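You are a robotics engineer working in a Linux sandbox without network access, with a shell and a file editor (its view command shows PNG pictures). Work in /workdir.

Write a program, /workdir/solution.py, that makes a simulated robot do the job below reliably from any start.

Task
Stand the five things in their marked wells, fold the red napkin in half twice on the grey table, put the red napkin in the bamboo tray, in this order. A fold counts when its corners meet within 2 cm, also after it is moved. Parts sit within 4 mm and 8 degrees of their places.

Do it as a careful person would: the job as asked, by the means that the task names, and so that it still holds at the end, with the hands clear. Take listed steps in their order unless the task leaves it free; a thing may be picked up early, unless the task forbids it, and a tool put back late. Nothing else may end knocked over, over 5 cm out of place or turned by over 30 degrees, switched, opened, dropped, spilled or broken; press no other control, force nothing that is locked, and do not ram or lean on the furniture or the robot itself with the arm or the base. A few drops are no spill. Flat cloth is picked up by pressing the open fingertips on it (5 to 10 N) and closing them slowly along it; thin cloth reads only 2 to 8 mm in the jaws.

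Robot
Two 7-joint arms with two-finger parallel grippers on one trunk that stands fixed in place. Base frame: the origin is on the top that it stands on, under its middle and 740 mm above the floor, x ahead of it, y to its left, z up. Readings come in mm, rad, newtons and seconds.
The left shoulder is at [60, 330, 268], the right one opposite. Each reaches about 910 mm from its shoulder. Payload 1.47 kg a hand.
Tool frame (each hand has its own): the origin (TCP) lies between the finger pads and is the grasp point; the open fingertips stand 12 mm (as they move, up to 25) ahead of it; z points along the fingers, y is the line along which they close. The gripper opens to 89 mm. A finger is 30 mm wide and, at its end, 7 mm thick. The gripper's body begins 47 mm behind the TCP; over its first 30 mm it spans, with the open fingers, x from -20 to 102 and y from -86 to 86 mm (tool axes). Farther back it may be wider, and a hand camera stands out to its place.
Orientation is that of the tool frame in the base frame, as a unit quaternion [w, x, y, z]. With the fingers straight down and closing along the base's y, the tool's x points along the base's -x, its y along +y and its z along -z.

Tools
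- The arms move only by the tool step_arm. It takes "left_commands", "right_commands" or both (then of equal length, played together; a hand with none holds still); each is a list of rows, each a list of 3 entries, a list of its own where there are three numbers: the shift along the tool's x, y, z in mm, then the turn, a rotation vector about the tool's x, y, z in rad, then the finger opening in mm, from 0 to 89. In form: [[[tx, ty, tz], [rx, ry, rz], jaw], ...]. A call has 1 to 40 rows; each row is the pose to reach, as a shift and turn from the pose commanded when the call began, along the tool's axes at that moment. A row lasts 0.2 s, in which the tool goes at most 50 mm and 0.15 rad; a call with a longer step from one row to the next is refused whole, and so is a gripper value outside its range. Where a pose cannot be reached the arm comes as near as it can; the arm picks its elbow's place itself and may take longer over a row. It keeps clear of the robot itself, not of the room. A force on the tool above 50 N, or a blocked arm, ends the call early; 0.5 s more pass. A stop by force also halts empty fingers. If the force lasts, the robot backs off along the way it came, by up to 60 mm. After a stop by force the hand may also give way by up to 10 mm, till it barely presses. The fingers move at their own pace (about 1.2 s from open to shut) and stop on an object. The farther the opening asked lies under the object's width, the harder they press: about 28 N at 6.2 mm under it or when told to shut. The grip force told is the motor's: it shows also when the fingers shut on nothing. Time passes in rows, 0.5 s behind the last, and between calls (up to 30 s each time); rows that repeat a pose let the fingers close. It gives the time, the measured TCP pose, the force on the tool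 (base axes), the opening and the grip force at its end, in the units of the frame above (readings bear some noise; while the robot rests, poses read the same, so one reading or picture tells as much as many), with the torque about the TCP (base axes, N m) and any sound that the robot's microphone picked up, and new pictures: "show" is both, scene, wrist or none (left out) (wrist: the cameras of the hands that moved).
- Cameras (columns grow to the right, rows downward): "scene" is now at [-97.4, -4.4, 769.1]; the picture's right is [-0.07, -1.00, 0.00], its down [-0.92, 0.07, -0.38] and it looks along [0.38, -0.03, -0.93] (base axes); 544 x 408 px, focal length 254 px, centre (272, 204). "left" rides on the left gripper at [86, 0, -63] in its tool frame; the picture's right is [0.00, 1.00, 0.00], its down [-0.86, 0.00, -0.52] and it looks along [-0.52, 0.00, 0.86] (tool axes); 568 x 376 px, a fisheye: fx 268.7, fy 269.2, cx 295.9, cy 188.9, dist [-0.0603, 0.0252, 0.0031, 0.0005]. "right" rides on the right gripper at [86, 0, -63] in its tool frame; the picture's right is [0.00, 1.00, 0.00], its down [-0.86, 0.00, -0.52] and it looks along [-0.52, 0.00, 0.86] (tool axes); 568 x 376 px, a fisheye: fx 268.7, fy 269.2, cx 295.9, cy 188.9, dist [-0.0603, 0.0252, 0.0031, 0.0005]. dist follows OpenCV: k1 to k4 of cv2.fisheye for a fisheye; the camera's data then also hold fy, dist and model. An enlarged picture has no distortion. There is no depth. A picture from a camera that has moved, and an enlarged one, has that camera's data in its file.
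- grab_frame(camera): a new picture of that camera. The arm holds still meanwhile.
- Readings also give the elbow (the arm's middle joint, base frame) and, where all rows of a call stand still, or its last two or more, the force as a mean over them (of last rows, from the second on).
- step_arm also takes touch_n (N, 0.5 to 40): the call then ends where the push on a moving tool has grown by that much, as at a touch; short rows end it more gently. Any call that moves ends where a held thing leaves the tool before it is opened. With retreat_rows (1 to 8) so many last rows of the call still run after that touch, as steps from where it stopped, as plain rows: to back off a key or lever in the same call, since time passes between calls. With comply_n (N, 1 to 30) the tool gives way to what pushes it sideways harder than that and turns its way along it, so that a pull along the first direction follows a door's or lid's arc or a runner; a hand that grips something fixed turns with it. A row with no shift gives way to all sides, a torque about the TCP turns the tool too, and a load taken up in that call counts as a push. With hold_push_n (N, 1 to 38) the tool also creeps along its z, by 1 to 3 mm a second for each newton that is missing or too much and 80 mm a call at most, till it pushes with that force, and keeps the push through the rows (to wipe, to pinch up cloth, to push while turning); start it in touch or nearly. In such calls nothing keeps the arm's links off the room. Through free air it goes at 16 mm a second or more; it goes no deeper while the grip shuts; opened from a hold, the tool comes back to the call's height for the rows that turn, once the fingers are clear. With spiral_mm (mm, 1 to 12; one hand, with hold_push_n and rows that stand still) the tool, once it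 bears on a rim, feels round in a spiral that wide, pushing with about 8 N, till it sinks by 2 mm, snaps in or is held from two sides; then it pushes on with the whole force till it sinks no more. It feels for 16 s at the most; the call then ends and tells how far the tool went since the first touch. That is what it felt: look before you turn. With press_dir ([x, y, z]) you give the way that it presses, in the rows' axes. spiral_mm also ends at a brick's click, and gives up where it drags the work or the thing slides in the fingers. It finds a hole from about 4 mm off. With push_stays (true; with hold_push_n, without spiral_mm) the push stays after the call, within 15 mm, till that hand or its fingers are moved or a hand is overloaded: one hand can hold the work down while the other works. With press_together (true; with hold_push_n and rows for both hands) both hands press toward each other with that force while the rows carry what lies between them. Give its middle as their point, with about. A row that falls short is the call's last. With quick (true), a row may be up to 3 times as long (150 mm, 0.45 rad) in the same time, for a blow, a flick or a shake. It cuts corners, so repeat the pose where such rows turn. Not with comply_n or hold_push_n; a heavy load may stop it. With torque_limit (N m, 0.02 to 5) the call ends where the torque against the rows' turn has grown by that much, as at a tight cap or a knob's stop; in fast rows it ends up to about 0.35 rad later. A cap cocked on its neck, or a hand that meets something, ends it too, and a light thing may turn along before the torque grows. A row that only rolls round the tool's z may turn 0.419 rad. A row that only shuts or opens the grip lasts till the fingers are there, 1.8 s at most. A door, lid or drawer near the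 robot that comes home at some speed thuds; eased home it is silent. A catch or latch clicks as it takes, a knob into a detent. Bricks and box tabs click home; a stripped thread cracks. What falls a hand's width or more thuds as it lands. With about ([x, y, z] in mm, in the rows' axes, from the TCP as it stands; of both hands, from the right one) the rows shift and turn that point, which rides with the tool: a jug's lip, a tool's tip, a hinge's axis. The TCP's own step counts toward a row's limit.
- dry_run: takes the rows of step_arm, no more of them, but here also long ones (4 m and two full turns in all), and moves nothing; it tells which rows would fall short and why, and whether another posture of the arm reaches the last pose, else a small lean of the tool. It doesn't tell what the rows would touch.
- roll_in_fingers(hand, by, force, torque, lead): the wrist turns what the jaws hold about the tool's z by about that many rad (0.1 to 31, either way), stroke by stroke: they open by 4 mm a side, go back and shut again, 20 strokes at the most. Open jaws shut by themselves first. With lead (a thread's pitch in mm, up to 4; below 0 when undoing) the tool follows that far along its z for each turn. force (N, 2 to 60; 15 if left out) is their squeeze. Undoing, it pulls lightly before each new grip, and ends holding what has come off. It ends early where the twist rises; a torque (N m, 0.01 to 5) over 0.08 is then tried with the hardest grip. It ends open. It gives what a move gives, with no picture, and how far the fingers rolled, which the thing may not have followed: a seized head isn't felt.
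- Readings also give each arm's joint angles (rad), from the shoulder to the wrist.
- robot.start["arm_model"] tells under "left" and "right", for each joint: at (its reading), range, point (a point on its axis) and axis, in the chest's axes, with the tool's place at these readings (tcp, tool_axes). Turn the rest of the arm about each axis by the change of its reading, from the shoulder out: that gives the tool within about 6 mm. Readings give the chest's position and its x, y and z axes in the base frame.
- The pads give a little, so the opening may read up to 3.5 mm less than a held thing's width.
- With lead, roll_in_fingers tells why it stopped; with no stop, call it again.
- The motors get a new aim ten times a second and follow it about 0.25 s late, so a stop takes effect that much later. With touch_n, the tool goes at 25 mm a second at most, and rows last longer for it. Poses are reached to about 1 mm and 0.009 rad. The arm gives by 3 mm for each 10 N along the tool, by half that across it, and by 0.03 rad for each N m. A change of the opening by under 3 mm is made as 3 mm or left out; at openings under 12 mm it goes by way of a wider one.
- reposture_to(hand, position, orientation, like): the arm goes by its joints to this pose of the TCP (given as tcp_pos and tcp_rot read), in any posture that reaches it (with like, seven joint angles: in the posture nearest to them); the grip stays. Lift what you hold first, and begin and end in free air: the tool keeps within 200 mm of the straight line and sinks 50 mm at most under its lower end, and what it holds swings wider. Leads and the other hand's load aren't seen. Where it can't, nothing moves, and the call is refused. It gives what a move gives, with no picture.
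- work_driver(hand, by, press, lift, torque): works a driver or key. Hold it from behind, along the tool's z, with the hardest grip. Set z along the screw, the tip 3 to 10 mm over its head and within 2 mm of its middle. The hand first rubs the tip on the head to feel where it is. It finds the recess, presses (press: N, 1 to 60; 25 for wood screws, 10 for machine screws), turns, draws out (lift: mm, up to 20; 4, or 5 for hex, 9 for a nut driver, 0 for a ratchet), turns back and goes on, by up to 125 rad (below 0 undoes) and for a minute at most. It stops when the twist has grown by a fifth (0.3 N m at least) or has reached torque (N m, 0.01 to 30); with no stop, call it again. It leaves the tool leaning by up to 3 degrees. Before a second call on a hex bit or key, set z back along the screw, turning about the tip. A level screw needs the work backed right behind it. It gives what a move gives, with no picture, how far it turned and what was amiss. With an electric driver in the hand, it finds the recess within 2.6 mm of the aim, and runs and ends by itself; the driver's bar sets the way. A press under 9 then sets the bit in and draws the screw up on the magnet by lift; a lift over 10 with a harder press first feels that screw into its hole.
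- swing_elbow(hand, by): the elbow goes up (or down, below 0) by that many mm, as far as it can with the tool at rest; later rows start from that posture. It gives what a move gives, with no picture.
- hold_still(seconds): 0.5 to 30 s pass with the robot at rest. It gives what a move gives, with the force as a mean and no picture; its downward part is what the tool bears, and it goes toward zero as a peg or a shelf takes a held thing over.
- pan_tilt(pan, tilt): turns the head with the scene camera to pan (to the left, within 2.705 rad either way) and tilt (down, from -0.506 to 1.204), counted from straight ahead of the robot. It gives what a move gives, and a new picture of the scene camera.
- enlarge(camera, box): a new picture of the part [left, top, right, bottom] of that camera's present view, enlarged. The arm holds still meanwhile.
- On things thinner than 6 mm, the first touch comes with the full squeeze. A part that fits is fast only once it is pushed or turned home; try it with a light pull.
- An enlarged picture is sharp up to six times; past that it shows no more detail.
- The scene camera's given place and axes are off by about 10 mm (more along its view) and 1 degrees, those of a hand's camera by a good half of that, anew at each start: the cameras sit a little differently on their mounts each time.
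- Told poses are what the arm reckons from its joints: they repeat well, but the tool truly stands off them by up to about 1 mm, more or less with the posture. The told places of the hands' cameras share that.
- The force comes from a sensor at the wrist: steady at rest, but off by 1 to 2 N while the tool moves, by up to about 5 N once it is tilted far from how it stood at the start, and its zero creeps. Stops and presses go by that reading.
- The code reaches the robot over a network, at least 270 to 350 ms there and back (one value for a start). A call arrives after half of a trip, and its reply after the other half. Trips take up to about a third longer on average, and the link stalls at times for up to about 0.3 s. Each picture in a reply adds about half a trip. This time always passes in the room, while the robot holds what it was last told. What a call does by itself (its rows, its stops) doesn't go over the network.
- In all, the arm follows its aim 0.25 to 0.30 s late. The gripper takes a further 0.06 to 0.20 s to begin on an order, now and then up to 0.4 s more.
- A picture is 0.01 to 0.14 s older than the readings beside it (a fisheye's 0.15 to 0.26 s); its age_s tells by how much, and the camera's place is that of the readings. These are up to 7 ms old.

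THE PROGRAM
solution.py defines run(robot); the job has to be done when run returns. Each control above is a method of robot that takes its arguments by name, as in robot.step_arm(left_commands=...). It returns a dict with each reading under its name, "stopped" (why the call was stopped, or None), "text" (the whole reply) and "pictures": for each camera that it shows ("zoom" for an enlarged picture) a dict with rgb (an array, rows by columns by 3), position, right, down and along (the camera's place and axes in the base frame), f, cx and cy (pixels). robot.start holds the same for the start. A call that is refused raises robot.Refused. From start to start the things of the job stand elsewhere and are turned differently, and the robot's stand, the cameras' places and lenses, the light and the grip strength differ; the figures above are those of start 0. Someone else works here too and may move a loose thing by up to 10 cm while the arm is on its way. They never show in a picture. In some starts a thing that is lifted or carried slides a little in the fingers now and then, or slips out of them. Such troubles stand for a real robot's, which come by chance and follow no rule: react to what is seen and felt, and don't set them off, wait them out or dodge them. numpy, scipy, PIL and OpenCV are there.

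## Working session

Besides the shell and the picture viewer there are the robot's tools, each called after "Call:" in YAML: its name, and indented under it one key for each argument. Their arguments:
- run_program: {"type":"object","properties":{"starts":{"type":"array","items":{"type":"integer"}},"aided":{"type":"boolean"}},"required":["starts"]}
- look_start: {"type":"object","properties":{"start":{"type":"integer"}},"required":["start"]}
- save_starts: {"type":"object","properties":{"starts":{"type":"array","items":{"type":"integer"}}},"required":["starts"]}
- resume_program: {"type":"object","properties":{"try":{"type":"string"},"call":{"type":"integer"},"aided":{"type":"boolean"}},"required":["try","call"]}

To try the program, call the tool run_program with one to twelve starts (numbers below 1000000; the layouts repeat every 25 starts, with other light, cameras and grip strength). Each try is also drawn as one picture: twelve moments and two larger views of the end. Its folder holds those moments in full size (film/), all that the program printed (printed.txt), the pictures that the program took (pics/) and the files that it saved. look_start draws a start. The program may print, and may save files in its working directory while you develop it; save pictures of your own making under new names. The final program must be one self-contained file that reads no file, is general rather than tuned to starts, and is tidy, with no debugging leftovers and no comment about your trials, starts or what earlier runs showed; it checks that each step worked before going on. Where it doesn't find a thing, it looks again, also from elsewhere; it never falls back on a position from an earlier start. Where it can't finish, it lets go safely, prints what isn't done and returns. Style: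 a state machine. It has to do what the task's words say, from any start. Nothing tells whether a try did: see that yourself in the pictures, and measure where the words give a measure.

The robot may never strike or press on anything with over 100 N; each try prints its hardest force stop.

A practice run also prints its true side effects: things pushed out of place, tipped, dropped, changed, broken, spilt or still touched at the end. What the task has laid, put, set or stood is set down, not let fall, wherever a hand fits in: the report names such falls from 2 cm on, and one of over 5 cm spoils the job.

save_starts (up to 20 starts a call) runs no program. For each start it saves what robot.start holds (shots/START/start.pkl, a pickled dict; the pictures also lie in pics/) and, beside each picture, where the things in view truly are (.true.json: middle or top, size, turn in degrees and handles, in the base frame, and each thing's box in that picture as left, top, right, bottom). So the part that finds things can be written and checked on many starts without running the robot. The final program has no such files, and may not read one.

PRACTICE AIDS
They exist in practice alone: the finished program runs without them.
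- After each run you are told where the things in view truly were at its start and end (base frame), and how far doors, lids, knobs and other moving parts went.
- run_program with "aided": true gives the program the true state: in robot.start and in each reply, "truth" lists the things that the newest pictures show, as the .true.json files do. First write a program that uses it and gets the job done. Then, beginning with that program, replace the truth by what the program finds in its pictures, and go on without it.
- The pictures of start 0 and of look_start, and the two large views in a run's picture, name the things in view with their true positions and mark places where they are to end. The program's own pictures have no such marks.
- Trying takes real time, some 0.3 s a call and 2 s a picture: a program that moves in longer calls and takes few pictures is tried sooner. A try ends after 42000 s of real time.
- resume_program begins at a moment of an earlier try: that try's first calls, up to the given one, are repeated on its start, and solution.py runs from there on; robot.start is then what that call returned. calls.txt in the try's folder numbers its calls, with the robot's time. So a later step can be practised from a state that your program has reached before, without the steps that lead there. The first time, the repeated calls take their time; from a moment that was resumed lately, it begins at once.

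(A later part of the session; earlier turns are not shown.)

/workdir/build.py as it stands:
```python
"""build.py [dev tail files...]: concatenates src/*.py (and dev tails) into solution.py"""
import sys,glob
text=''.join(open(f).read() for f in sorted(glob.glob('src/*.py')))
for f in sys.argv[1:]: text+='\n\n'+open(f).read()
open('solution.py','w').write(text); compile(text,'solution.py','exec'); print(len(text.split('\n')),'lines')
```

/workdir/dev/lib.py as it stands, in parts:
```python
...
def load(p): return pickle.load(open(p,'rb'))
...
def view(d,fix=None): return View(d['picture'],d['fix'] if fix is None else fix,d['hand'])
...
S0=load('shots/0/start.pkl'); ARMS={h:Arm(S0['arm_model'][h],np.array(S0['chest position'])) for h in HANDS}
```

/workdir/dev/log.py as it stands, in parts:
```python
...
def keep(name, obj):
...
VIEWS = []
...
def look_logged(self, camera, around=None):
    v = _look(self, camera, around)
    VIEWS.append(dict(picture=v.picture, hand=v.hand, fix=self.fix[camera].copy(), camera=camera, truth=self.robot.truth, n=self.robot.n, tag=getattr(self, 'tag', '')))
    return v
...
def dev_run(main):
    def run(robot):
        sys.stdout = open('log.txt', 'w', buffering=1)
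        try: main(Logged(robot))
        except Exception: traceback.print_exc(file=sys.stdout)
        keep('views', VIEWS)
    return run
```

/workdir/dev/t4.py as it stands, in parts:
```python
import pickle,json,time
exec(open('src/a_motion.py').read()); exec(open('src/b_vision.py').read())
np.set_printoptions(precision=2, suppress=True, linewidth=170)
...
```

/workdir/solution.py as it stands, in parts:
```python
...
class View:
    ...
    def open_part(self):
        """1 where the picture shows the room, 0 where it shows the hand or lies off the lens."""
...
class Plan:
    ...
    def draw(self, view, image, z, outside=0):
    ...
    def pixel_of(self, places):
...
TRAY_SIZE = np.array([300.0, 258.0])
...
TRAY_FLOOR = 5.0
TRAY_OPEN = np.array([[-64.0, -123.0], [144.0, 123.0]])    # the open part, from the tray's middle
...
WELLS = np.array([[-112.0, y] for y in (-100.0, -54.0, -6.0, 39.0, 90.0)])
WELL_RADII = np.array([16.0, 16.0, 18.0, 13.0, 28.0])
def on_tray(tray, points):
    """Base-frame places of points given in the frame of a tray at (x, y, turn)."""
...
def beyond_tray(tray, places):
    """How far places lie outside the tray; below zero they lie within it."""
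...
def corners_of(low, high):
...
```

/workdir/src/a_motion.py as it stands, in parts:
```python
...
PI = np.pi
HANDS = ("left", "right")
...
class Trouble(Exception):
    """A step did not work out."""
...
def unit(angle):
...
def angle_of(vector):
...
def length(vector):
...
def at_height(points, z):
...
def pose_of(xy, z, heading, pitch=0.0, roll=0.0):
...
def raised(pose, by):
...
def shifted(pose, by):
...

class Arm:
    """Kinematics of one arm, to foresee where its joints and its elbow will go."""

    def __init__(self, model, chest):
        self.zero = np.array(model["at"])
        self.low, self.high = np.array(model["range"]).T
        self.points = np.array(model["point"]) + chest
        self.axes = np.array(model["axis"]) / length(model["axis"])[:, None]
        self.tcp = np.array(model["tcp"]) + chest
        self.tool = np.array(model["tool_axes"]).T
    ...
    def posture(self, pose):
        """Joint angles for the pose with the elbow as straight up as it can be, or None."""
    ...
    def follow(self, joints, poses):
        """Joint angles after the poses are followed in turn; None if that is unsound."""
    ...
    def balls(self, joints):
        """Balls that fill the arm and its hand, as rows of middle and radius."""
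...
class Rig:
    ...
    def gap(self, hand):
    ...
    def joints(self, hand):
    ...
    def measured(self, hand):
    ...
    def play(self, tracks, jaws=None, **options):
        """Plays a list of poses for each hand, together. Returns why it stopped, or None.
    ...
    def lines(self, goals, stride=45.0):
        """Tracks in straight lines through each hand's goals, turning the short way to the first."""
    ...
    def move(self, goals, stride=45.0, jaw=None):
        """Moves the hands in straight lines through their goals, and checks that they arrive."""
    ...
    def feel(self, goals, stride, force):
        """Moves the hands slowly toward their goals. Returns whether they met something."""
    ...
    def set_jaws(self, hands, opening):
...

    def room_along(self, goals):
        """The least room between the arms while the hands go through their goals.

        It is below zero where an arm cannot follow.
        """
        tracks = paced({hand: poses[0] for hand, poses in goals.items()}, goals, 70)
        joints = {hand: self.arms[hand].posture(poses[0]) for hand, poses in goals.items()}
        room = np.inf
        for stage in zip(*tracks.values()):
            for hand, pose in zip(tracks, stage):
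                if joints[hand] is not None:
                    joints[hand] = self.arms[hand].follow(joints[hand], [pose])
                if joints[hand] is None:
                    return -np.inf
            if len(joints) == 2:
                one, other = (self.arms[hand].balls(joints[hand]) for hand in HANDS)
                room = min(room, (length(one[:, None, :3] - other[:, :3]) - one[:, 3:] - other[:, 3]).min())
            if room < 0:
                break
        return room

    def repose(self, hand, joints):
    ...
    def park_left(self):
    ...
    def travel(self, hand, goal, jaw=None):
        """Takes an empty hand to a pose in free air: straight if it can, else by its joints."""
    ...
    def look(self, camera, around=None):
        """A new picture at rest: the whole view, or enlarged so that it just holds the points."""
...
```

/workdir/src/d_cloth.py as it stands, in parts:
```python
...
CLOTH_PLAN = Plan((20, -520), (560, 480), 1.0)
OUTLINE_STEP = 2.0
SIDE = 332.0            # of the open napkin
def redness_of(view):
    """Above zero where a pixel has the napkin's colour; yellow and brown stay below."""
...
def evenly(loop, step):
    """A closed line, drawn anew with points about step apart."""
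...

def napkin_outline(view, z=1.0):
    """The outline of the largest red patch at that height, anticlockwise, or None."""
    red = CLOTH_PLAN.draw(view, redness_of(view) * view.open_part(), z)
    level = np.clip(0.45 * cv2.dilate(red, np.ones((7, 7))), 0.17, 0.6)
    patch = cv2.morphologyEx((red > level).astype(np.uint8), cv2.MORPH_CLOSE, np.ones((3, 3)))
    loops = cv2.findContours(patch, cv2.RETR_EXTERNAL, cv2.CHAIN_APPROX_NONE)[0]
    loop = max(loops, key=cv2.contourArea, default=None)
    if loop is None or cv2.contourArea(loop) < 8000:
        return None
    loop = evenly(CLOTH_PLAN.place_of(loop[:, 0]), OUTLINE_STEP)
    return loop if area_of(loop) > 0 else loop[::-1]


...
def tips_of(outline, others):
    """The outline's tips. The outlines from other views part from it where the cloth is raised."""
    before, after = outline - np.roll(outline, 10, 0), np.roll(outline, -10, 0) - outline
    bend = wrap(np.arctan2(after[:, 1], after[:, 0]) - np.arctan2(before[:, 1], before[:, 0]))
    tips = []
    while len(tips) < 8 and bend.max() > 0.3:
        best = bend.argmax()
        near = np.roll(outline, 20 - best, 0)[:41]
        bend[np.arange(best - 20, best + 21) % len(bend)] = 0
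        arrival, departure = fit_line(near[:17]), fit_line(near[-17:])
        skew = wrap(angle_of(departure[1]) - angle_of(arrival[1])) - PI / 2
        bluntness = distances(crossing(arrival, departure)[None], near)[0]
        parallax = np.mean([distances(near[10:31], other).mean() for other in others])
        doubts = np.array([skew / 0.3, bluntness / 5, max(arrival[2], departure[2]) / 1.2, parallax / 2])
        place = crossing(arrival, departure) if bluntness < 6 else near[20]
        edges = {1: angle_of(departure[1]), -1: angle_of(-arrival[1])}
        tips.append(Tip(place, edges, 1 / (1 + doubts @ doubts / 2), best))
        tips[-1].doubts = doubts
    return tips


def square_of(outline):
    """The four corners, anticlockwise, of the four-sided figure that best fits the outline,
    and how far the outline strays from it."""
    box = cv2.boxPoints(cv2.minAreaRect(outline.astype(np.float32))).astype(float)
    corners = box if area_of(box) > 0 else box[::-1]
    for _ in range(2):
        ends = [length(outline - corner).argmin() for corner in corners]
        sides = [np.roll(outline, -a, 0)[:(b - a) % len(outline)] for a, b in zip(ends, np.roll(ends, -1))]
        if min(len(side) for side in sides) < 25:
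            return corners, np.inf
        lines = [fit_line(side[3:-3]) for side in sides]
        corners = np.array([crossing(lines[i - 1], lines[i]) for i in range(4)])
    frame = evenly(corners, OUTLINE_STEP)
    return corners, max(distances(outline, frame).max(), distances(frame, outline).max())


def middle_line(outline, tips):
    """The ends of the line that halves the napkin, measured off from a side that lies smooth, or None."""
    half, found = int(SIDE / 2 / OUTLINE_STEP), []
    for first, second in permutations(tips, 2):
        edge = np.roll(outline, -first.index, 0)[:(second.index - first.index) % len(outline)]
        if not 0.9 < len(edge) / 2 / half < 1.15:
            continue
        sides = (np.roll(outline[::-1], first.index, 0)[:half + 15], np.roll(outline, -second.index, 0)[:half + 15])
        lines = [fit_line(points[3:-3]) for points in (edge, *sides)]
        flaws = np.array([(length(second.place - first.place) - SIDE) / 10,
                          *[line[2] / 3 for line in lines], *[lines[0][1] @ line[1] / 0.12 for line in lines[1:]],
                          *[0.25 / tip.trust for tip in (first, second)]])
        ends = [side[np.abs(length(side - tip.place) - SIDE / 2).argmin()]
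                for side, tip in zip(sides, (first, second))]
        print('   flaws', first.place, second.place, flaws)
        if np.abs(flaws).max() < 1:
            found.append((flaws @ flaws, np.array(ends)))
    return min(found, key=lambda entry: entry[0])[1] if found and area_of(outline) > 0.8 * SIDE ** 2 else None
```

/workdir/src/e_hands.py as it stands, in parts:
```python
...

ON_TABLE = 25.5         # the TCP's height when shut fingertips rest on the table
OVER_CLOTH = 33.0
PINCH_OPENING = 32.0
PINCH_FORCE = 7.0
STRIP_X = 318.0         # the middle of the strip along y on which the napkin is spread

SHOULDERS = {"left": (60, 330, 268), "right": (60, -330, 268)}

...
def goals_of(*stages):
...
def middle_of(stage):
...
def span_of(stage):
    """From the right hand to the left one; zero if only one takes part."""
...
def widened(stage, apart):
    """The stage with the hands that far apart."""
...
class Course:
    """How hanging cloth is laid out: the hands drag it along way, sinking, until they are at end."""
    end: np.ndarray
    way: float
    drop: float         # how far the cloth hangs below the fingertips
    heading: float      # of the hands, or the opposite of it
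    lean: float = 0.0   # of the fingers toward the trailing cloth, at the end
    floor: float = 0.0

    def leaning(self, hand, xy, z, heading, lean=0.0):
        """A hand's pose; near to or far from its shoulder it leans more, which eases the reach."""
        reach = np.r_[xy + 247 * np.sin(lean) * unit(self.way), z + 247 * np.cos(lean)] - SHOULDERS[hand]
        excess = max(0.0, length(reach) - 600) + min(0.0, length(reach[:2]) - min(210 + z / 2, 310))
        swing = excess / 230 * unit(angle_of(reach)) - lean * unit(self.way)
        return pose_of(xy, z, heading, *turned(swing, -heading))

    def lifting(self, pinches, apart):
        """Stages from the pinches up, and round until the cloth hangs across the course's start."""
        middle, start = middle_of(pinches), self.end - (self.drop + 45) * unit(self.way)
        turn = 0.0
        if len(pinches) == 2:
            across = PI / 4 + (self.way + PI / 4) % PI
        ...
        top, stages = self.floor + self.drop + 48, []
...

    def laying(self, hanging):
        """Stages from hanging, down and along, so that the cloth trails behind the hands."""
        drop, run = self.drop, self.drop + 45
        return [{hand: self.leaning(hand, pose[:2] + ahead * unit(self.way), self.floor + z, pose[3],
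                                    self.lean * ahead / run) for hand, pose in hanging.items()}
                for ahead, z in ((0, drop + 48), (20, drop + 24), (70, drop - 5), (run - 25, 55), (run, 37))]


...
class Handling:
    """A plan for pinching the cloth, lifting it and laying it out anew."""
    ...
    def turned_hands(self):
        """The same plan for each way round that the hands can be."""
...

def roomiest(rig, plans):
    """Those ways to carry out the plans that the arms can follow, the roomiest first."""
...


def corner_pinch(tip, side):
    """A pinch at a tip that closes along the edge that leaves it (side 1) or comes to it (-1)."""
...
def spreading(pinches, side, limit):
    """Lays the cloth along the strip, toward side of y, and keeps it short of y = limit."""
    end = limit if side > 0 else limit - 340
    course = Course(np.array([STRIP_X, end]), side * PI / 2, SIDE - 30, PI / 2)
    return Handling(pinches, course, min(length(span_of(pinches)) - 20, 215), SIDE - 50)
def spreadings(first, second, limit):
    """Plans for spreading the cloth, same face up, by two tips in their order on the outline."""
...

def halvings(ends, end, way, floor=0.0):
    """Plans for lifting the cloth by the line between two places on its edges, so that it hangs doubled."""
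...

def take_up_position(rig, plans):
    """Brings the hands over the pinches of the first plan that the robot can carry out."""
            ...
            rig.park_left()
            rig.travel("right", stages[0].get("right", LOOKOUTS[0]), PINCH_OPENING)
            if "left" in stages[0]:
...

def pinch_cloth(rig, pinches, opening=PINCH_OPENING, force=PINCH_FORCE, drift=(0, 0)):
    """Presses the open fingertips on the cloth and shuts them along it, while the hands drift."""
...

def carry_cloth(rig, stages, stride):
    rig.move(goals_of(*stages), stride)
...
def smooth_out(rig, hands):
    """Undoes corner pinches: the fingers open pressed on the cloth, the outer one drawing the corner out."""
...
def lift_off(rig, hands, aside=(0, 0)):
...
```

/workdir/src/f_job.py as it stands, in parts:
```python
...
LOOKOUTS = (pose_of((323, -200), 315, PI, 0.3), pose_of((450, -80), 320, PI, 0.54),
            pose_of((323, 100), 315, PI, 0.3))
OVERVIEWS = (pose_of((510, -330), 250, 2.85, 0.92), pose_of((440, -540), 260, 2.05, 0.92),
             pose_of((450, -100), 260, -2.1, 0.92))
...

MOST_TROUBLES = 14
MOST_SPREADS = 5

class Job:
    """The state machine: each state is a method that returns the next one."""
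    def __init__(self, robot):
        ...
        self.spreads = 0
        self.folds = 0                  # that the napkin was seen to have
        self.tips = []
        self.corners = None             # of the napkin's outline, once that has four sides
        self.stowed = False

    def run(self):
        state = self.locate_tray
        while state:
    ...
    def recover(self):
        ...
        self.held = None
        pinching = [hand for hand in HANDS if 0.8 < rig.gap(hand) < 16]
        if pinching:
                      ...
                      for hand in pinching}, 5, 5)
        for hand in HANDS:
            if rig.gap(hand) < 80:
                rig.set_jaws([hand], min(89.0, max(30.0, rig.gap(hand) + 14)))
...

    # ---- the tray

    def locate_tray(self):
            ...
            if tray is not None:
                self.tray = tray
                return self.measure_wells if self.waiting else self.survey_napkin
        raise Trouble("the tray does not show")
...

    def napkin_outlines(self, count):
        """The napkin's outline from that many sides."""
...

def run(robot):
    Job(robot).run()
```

Call:
resume_program:
  try: "035_start0"
  call: 280
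  aided: true

```text
start 0: the program ran to its end; ended at 526 s after 7 calls; force stops 0; side effects: none; picture: runs/040_start0/film.png
truly, at the start (base frame, mm): salt shaker middle [89.0, -233.0, 32.0], turned -155.0 degrees; pepper shaker middle [356.0, -372.0, 32.0], turned -31.0 degrees; oil cruet middle [430.0, -299.0, 38.0], turned -31.0 degrees; toothpick case middle [225.0, -190.0, 36.0], turned 85.0 degrees; water cup middle [337.0, -213.0, 36.0], turned -119.0 degrees; red napkin middle [321.0, -45.0, 18.0], its own corners [[302.0, -93.0, 1.0], [224.0, -34.0, 17.0], [289.0, 75.0, 1.0], [430.0, -140.0, 3.0]], 32% lying open; grey table top [153.0, -15.0, 0.0], turned -90.0 degrees; taste tray top [341.0, 270.0, 5.0], turned 90.0 degrees; hand grip middle [285.0, -560.0, 6.0], turned 90.0 degrees; bamboo tray middle [301.0, 270.0, 10.0], turned 90.0 degrees; seed catcher middle [285.0, -655.0, 10.0], turned 90.0 degrees; cap nut middle [195.0, -555.0, 9.0], turned -90.0 degrees
truly, at the end (base frame, mm): salt shaker middle [188.0, 170.0, 37.0], turned 92.0 degrees; pepper shaker middle [188.0, 216.0, 37.0], turned 9.0 degrees; oil cruet middle [187.0, 265.0, 43.0], turned -28.0 degrees; toothpick case middle [188.0, 309.0, 41.0], turned 60.0 degrees; water cup middle [188.0, 360.0, 41.0], turned -108.0 degrees; red napkin middle [344.0, -45.0, 3.0], its own corners [[262.0, 33.0, 1.0], [263.0, 34.0, 1.0], [266.0, 29.0, 3.0], [278.0, 21.0, 1.0]], 25% lying open; grey table top [153.0, -15.0, 0.0], turned -90.0 degrees; taste tray top [340.0, 270.0, 5.0], turned 90.0 degrees; bamboo tray middle [300.0, 270.0, 10.0], turned 90.0 degrees
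```

```bash
cd /workdir; for r in 039 040; do cut -c1-200 runs/${r}_start0/log.txt; done
```

```text
PARAMS what='lay', lean=0.85, path=((20,174,0.1),(70,145,0.35),(165,62,0.9),(195,42,1)), aside=10
   last {'left': array([410.4 ,  14.9 ,  42.  ,   1.57,  -0.05,   0.76]), 'right': array([ 410.2 , -114.5 ,   42.  ,   -1.57,   -0.  ,   -0.85])}
   in hand [[246, 35, 1], [247, 36, 1], [250, 33, 3], [263, 32, 1]] top 41.0 max 17.0 gaps [4.0, 4.0] Fy [-0.3, 0.0] call 3
   LAID [[245, 35, 1], [246, 36, 1], [249, 33, 3], [262, 31, 1]] top 19.0 max 17.0 gaps [26.0, 26.0] Fy [-0.9, 0.0] call 7
PARAMS what='lay', lean=0.5, path=((20,174,0.1),(70,145,0.35),(150,60,0.9),(175,37,1),(210,33,1))
   last {'left': array([425.4 ,  14.9 ,  33.  ,   1.57,  -0.  ,   0.5 ]), 'right': array([ 425.2 , -114.5 ,   33.  ,   -1.57,   -0.  ,   -0.5 ])}
   in hand [[263, 34, 1], [264, 34, 1], [266, 30, 3], [278, 21, 1]] top 29.0 max 20.0 gaps [4.0, 4.0] Fy [-0.4, 0.0] call 3
   LAID [[262, 33, 1], [263, 34, 1], [266, 29, 3], [278, 21, 1]] top 19.0 max 20.0 gaps [26.0, 26.0] Fy [-0.7, 0.4] call 7
```

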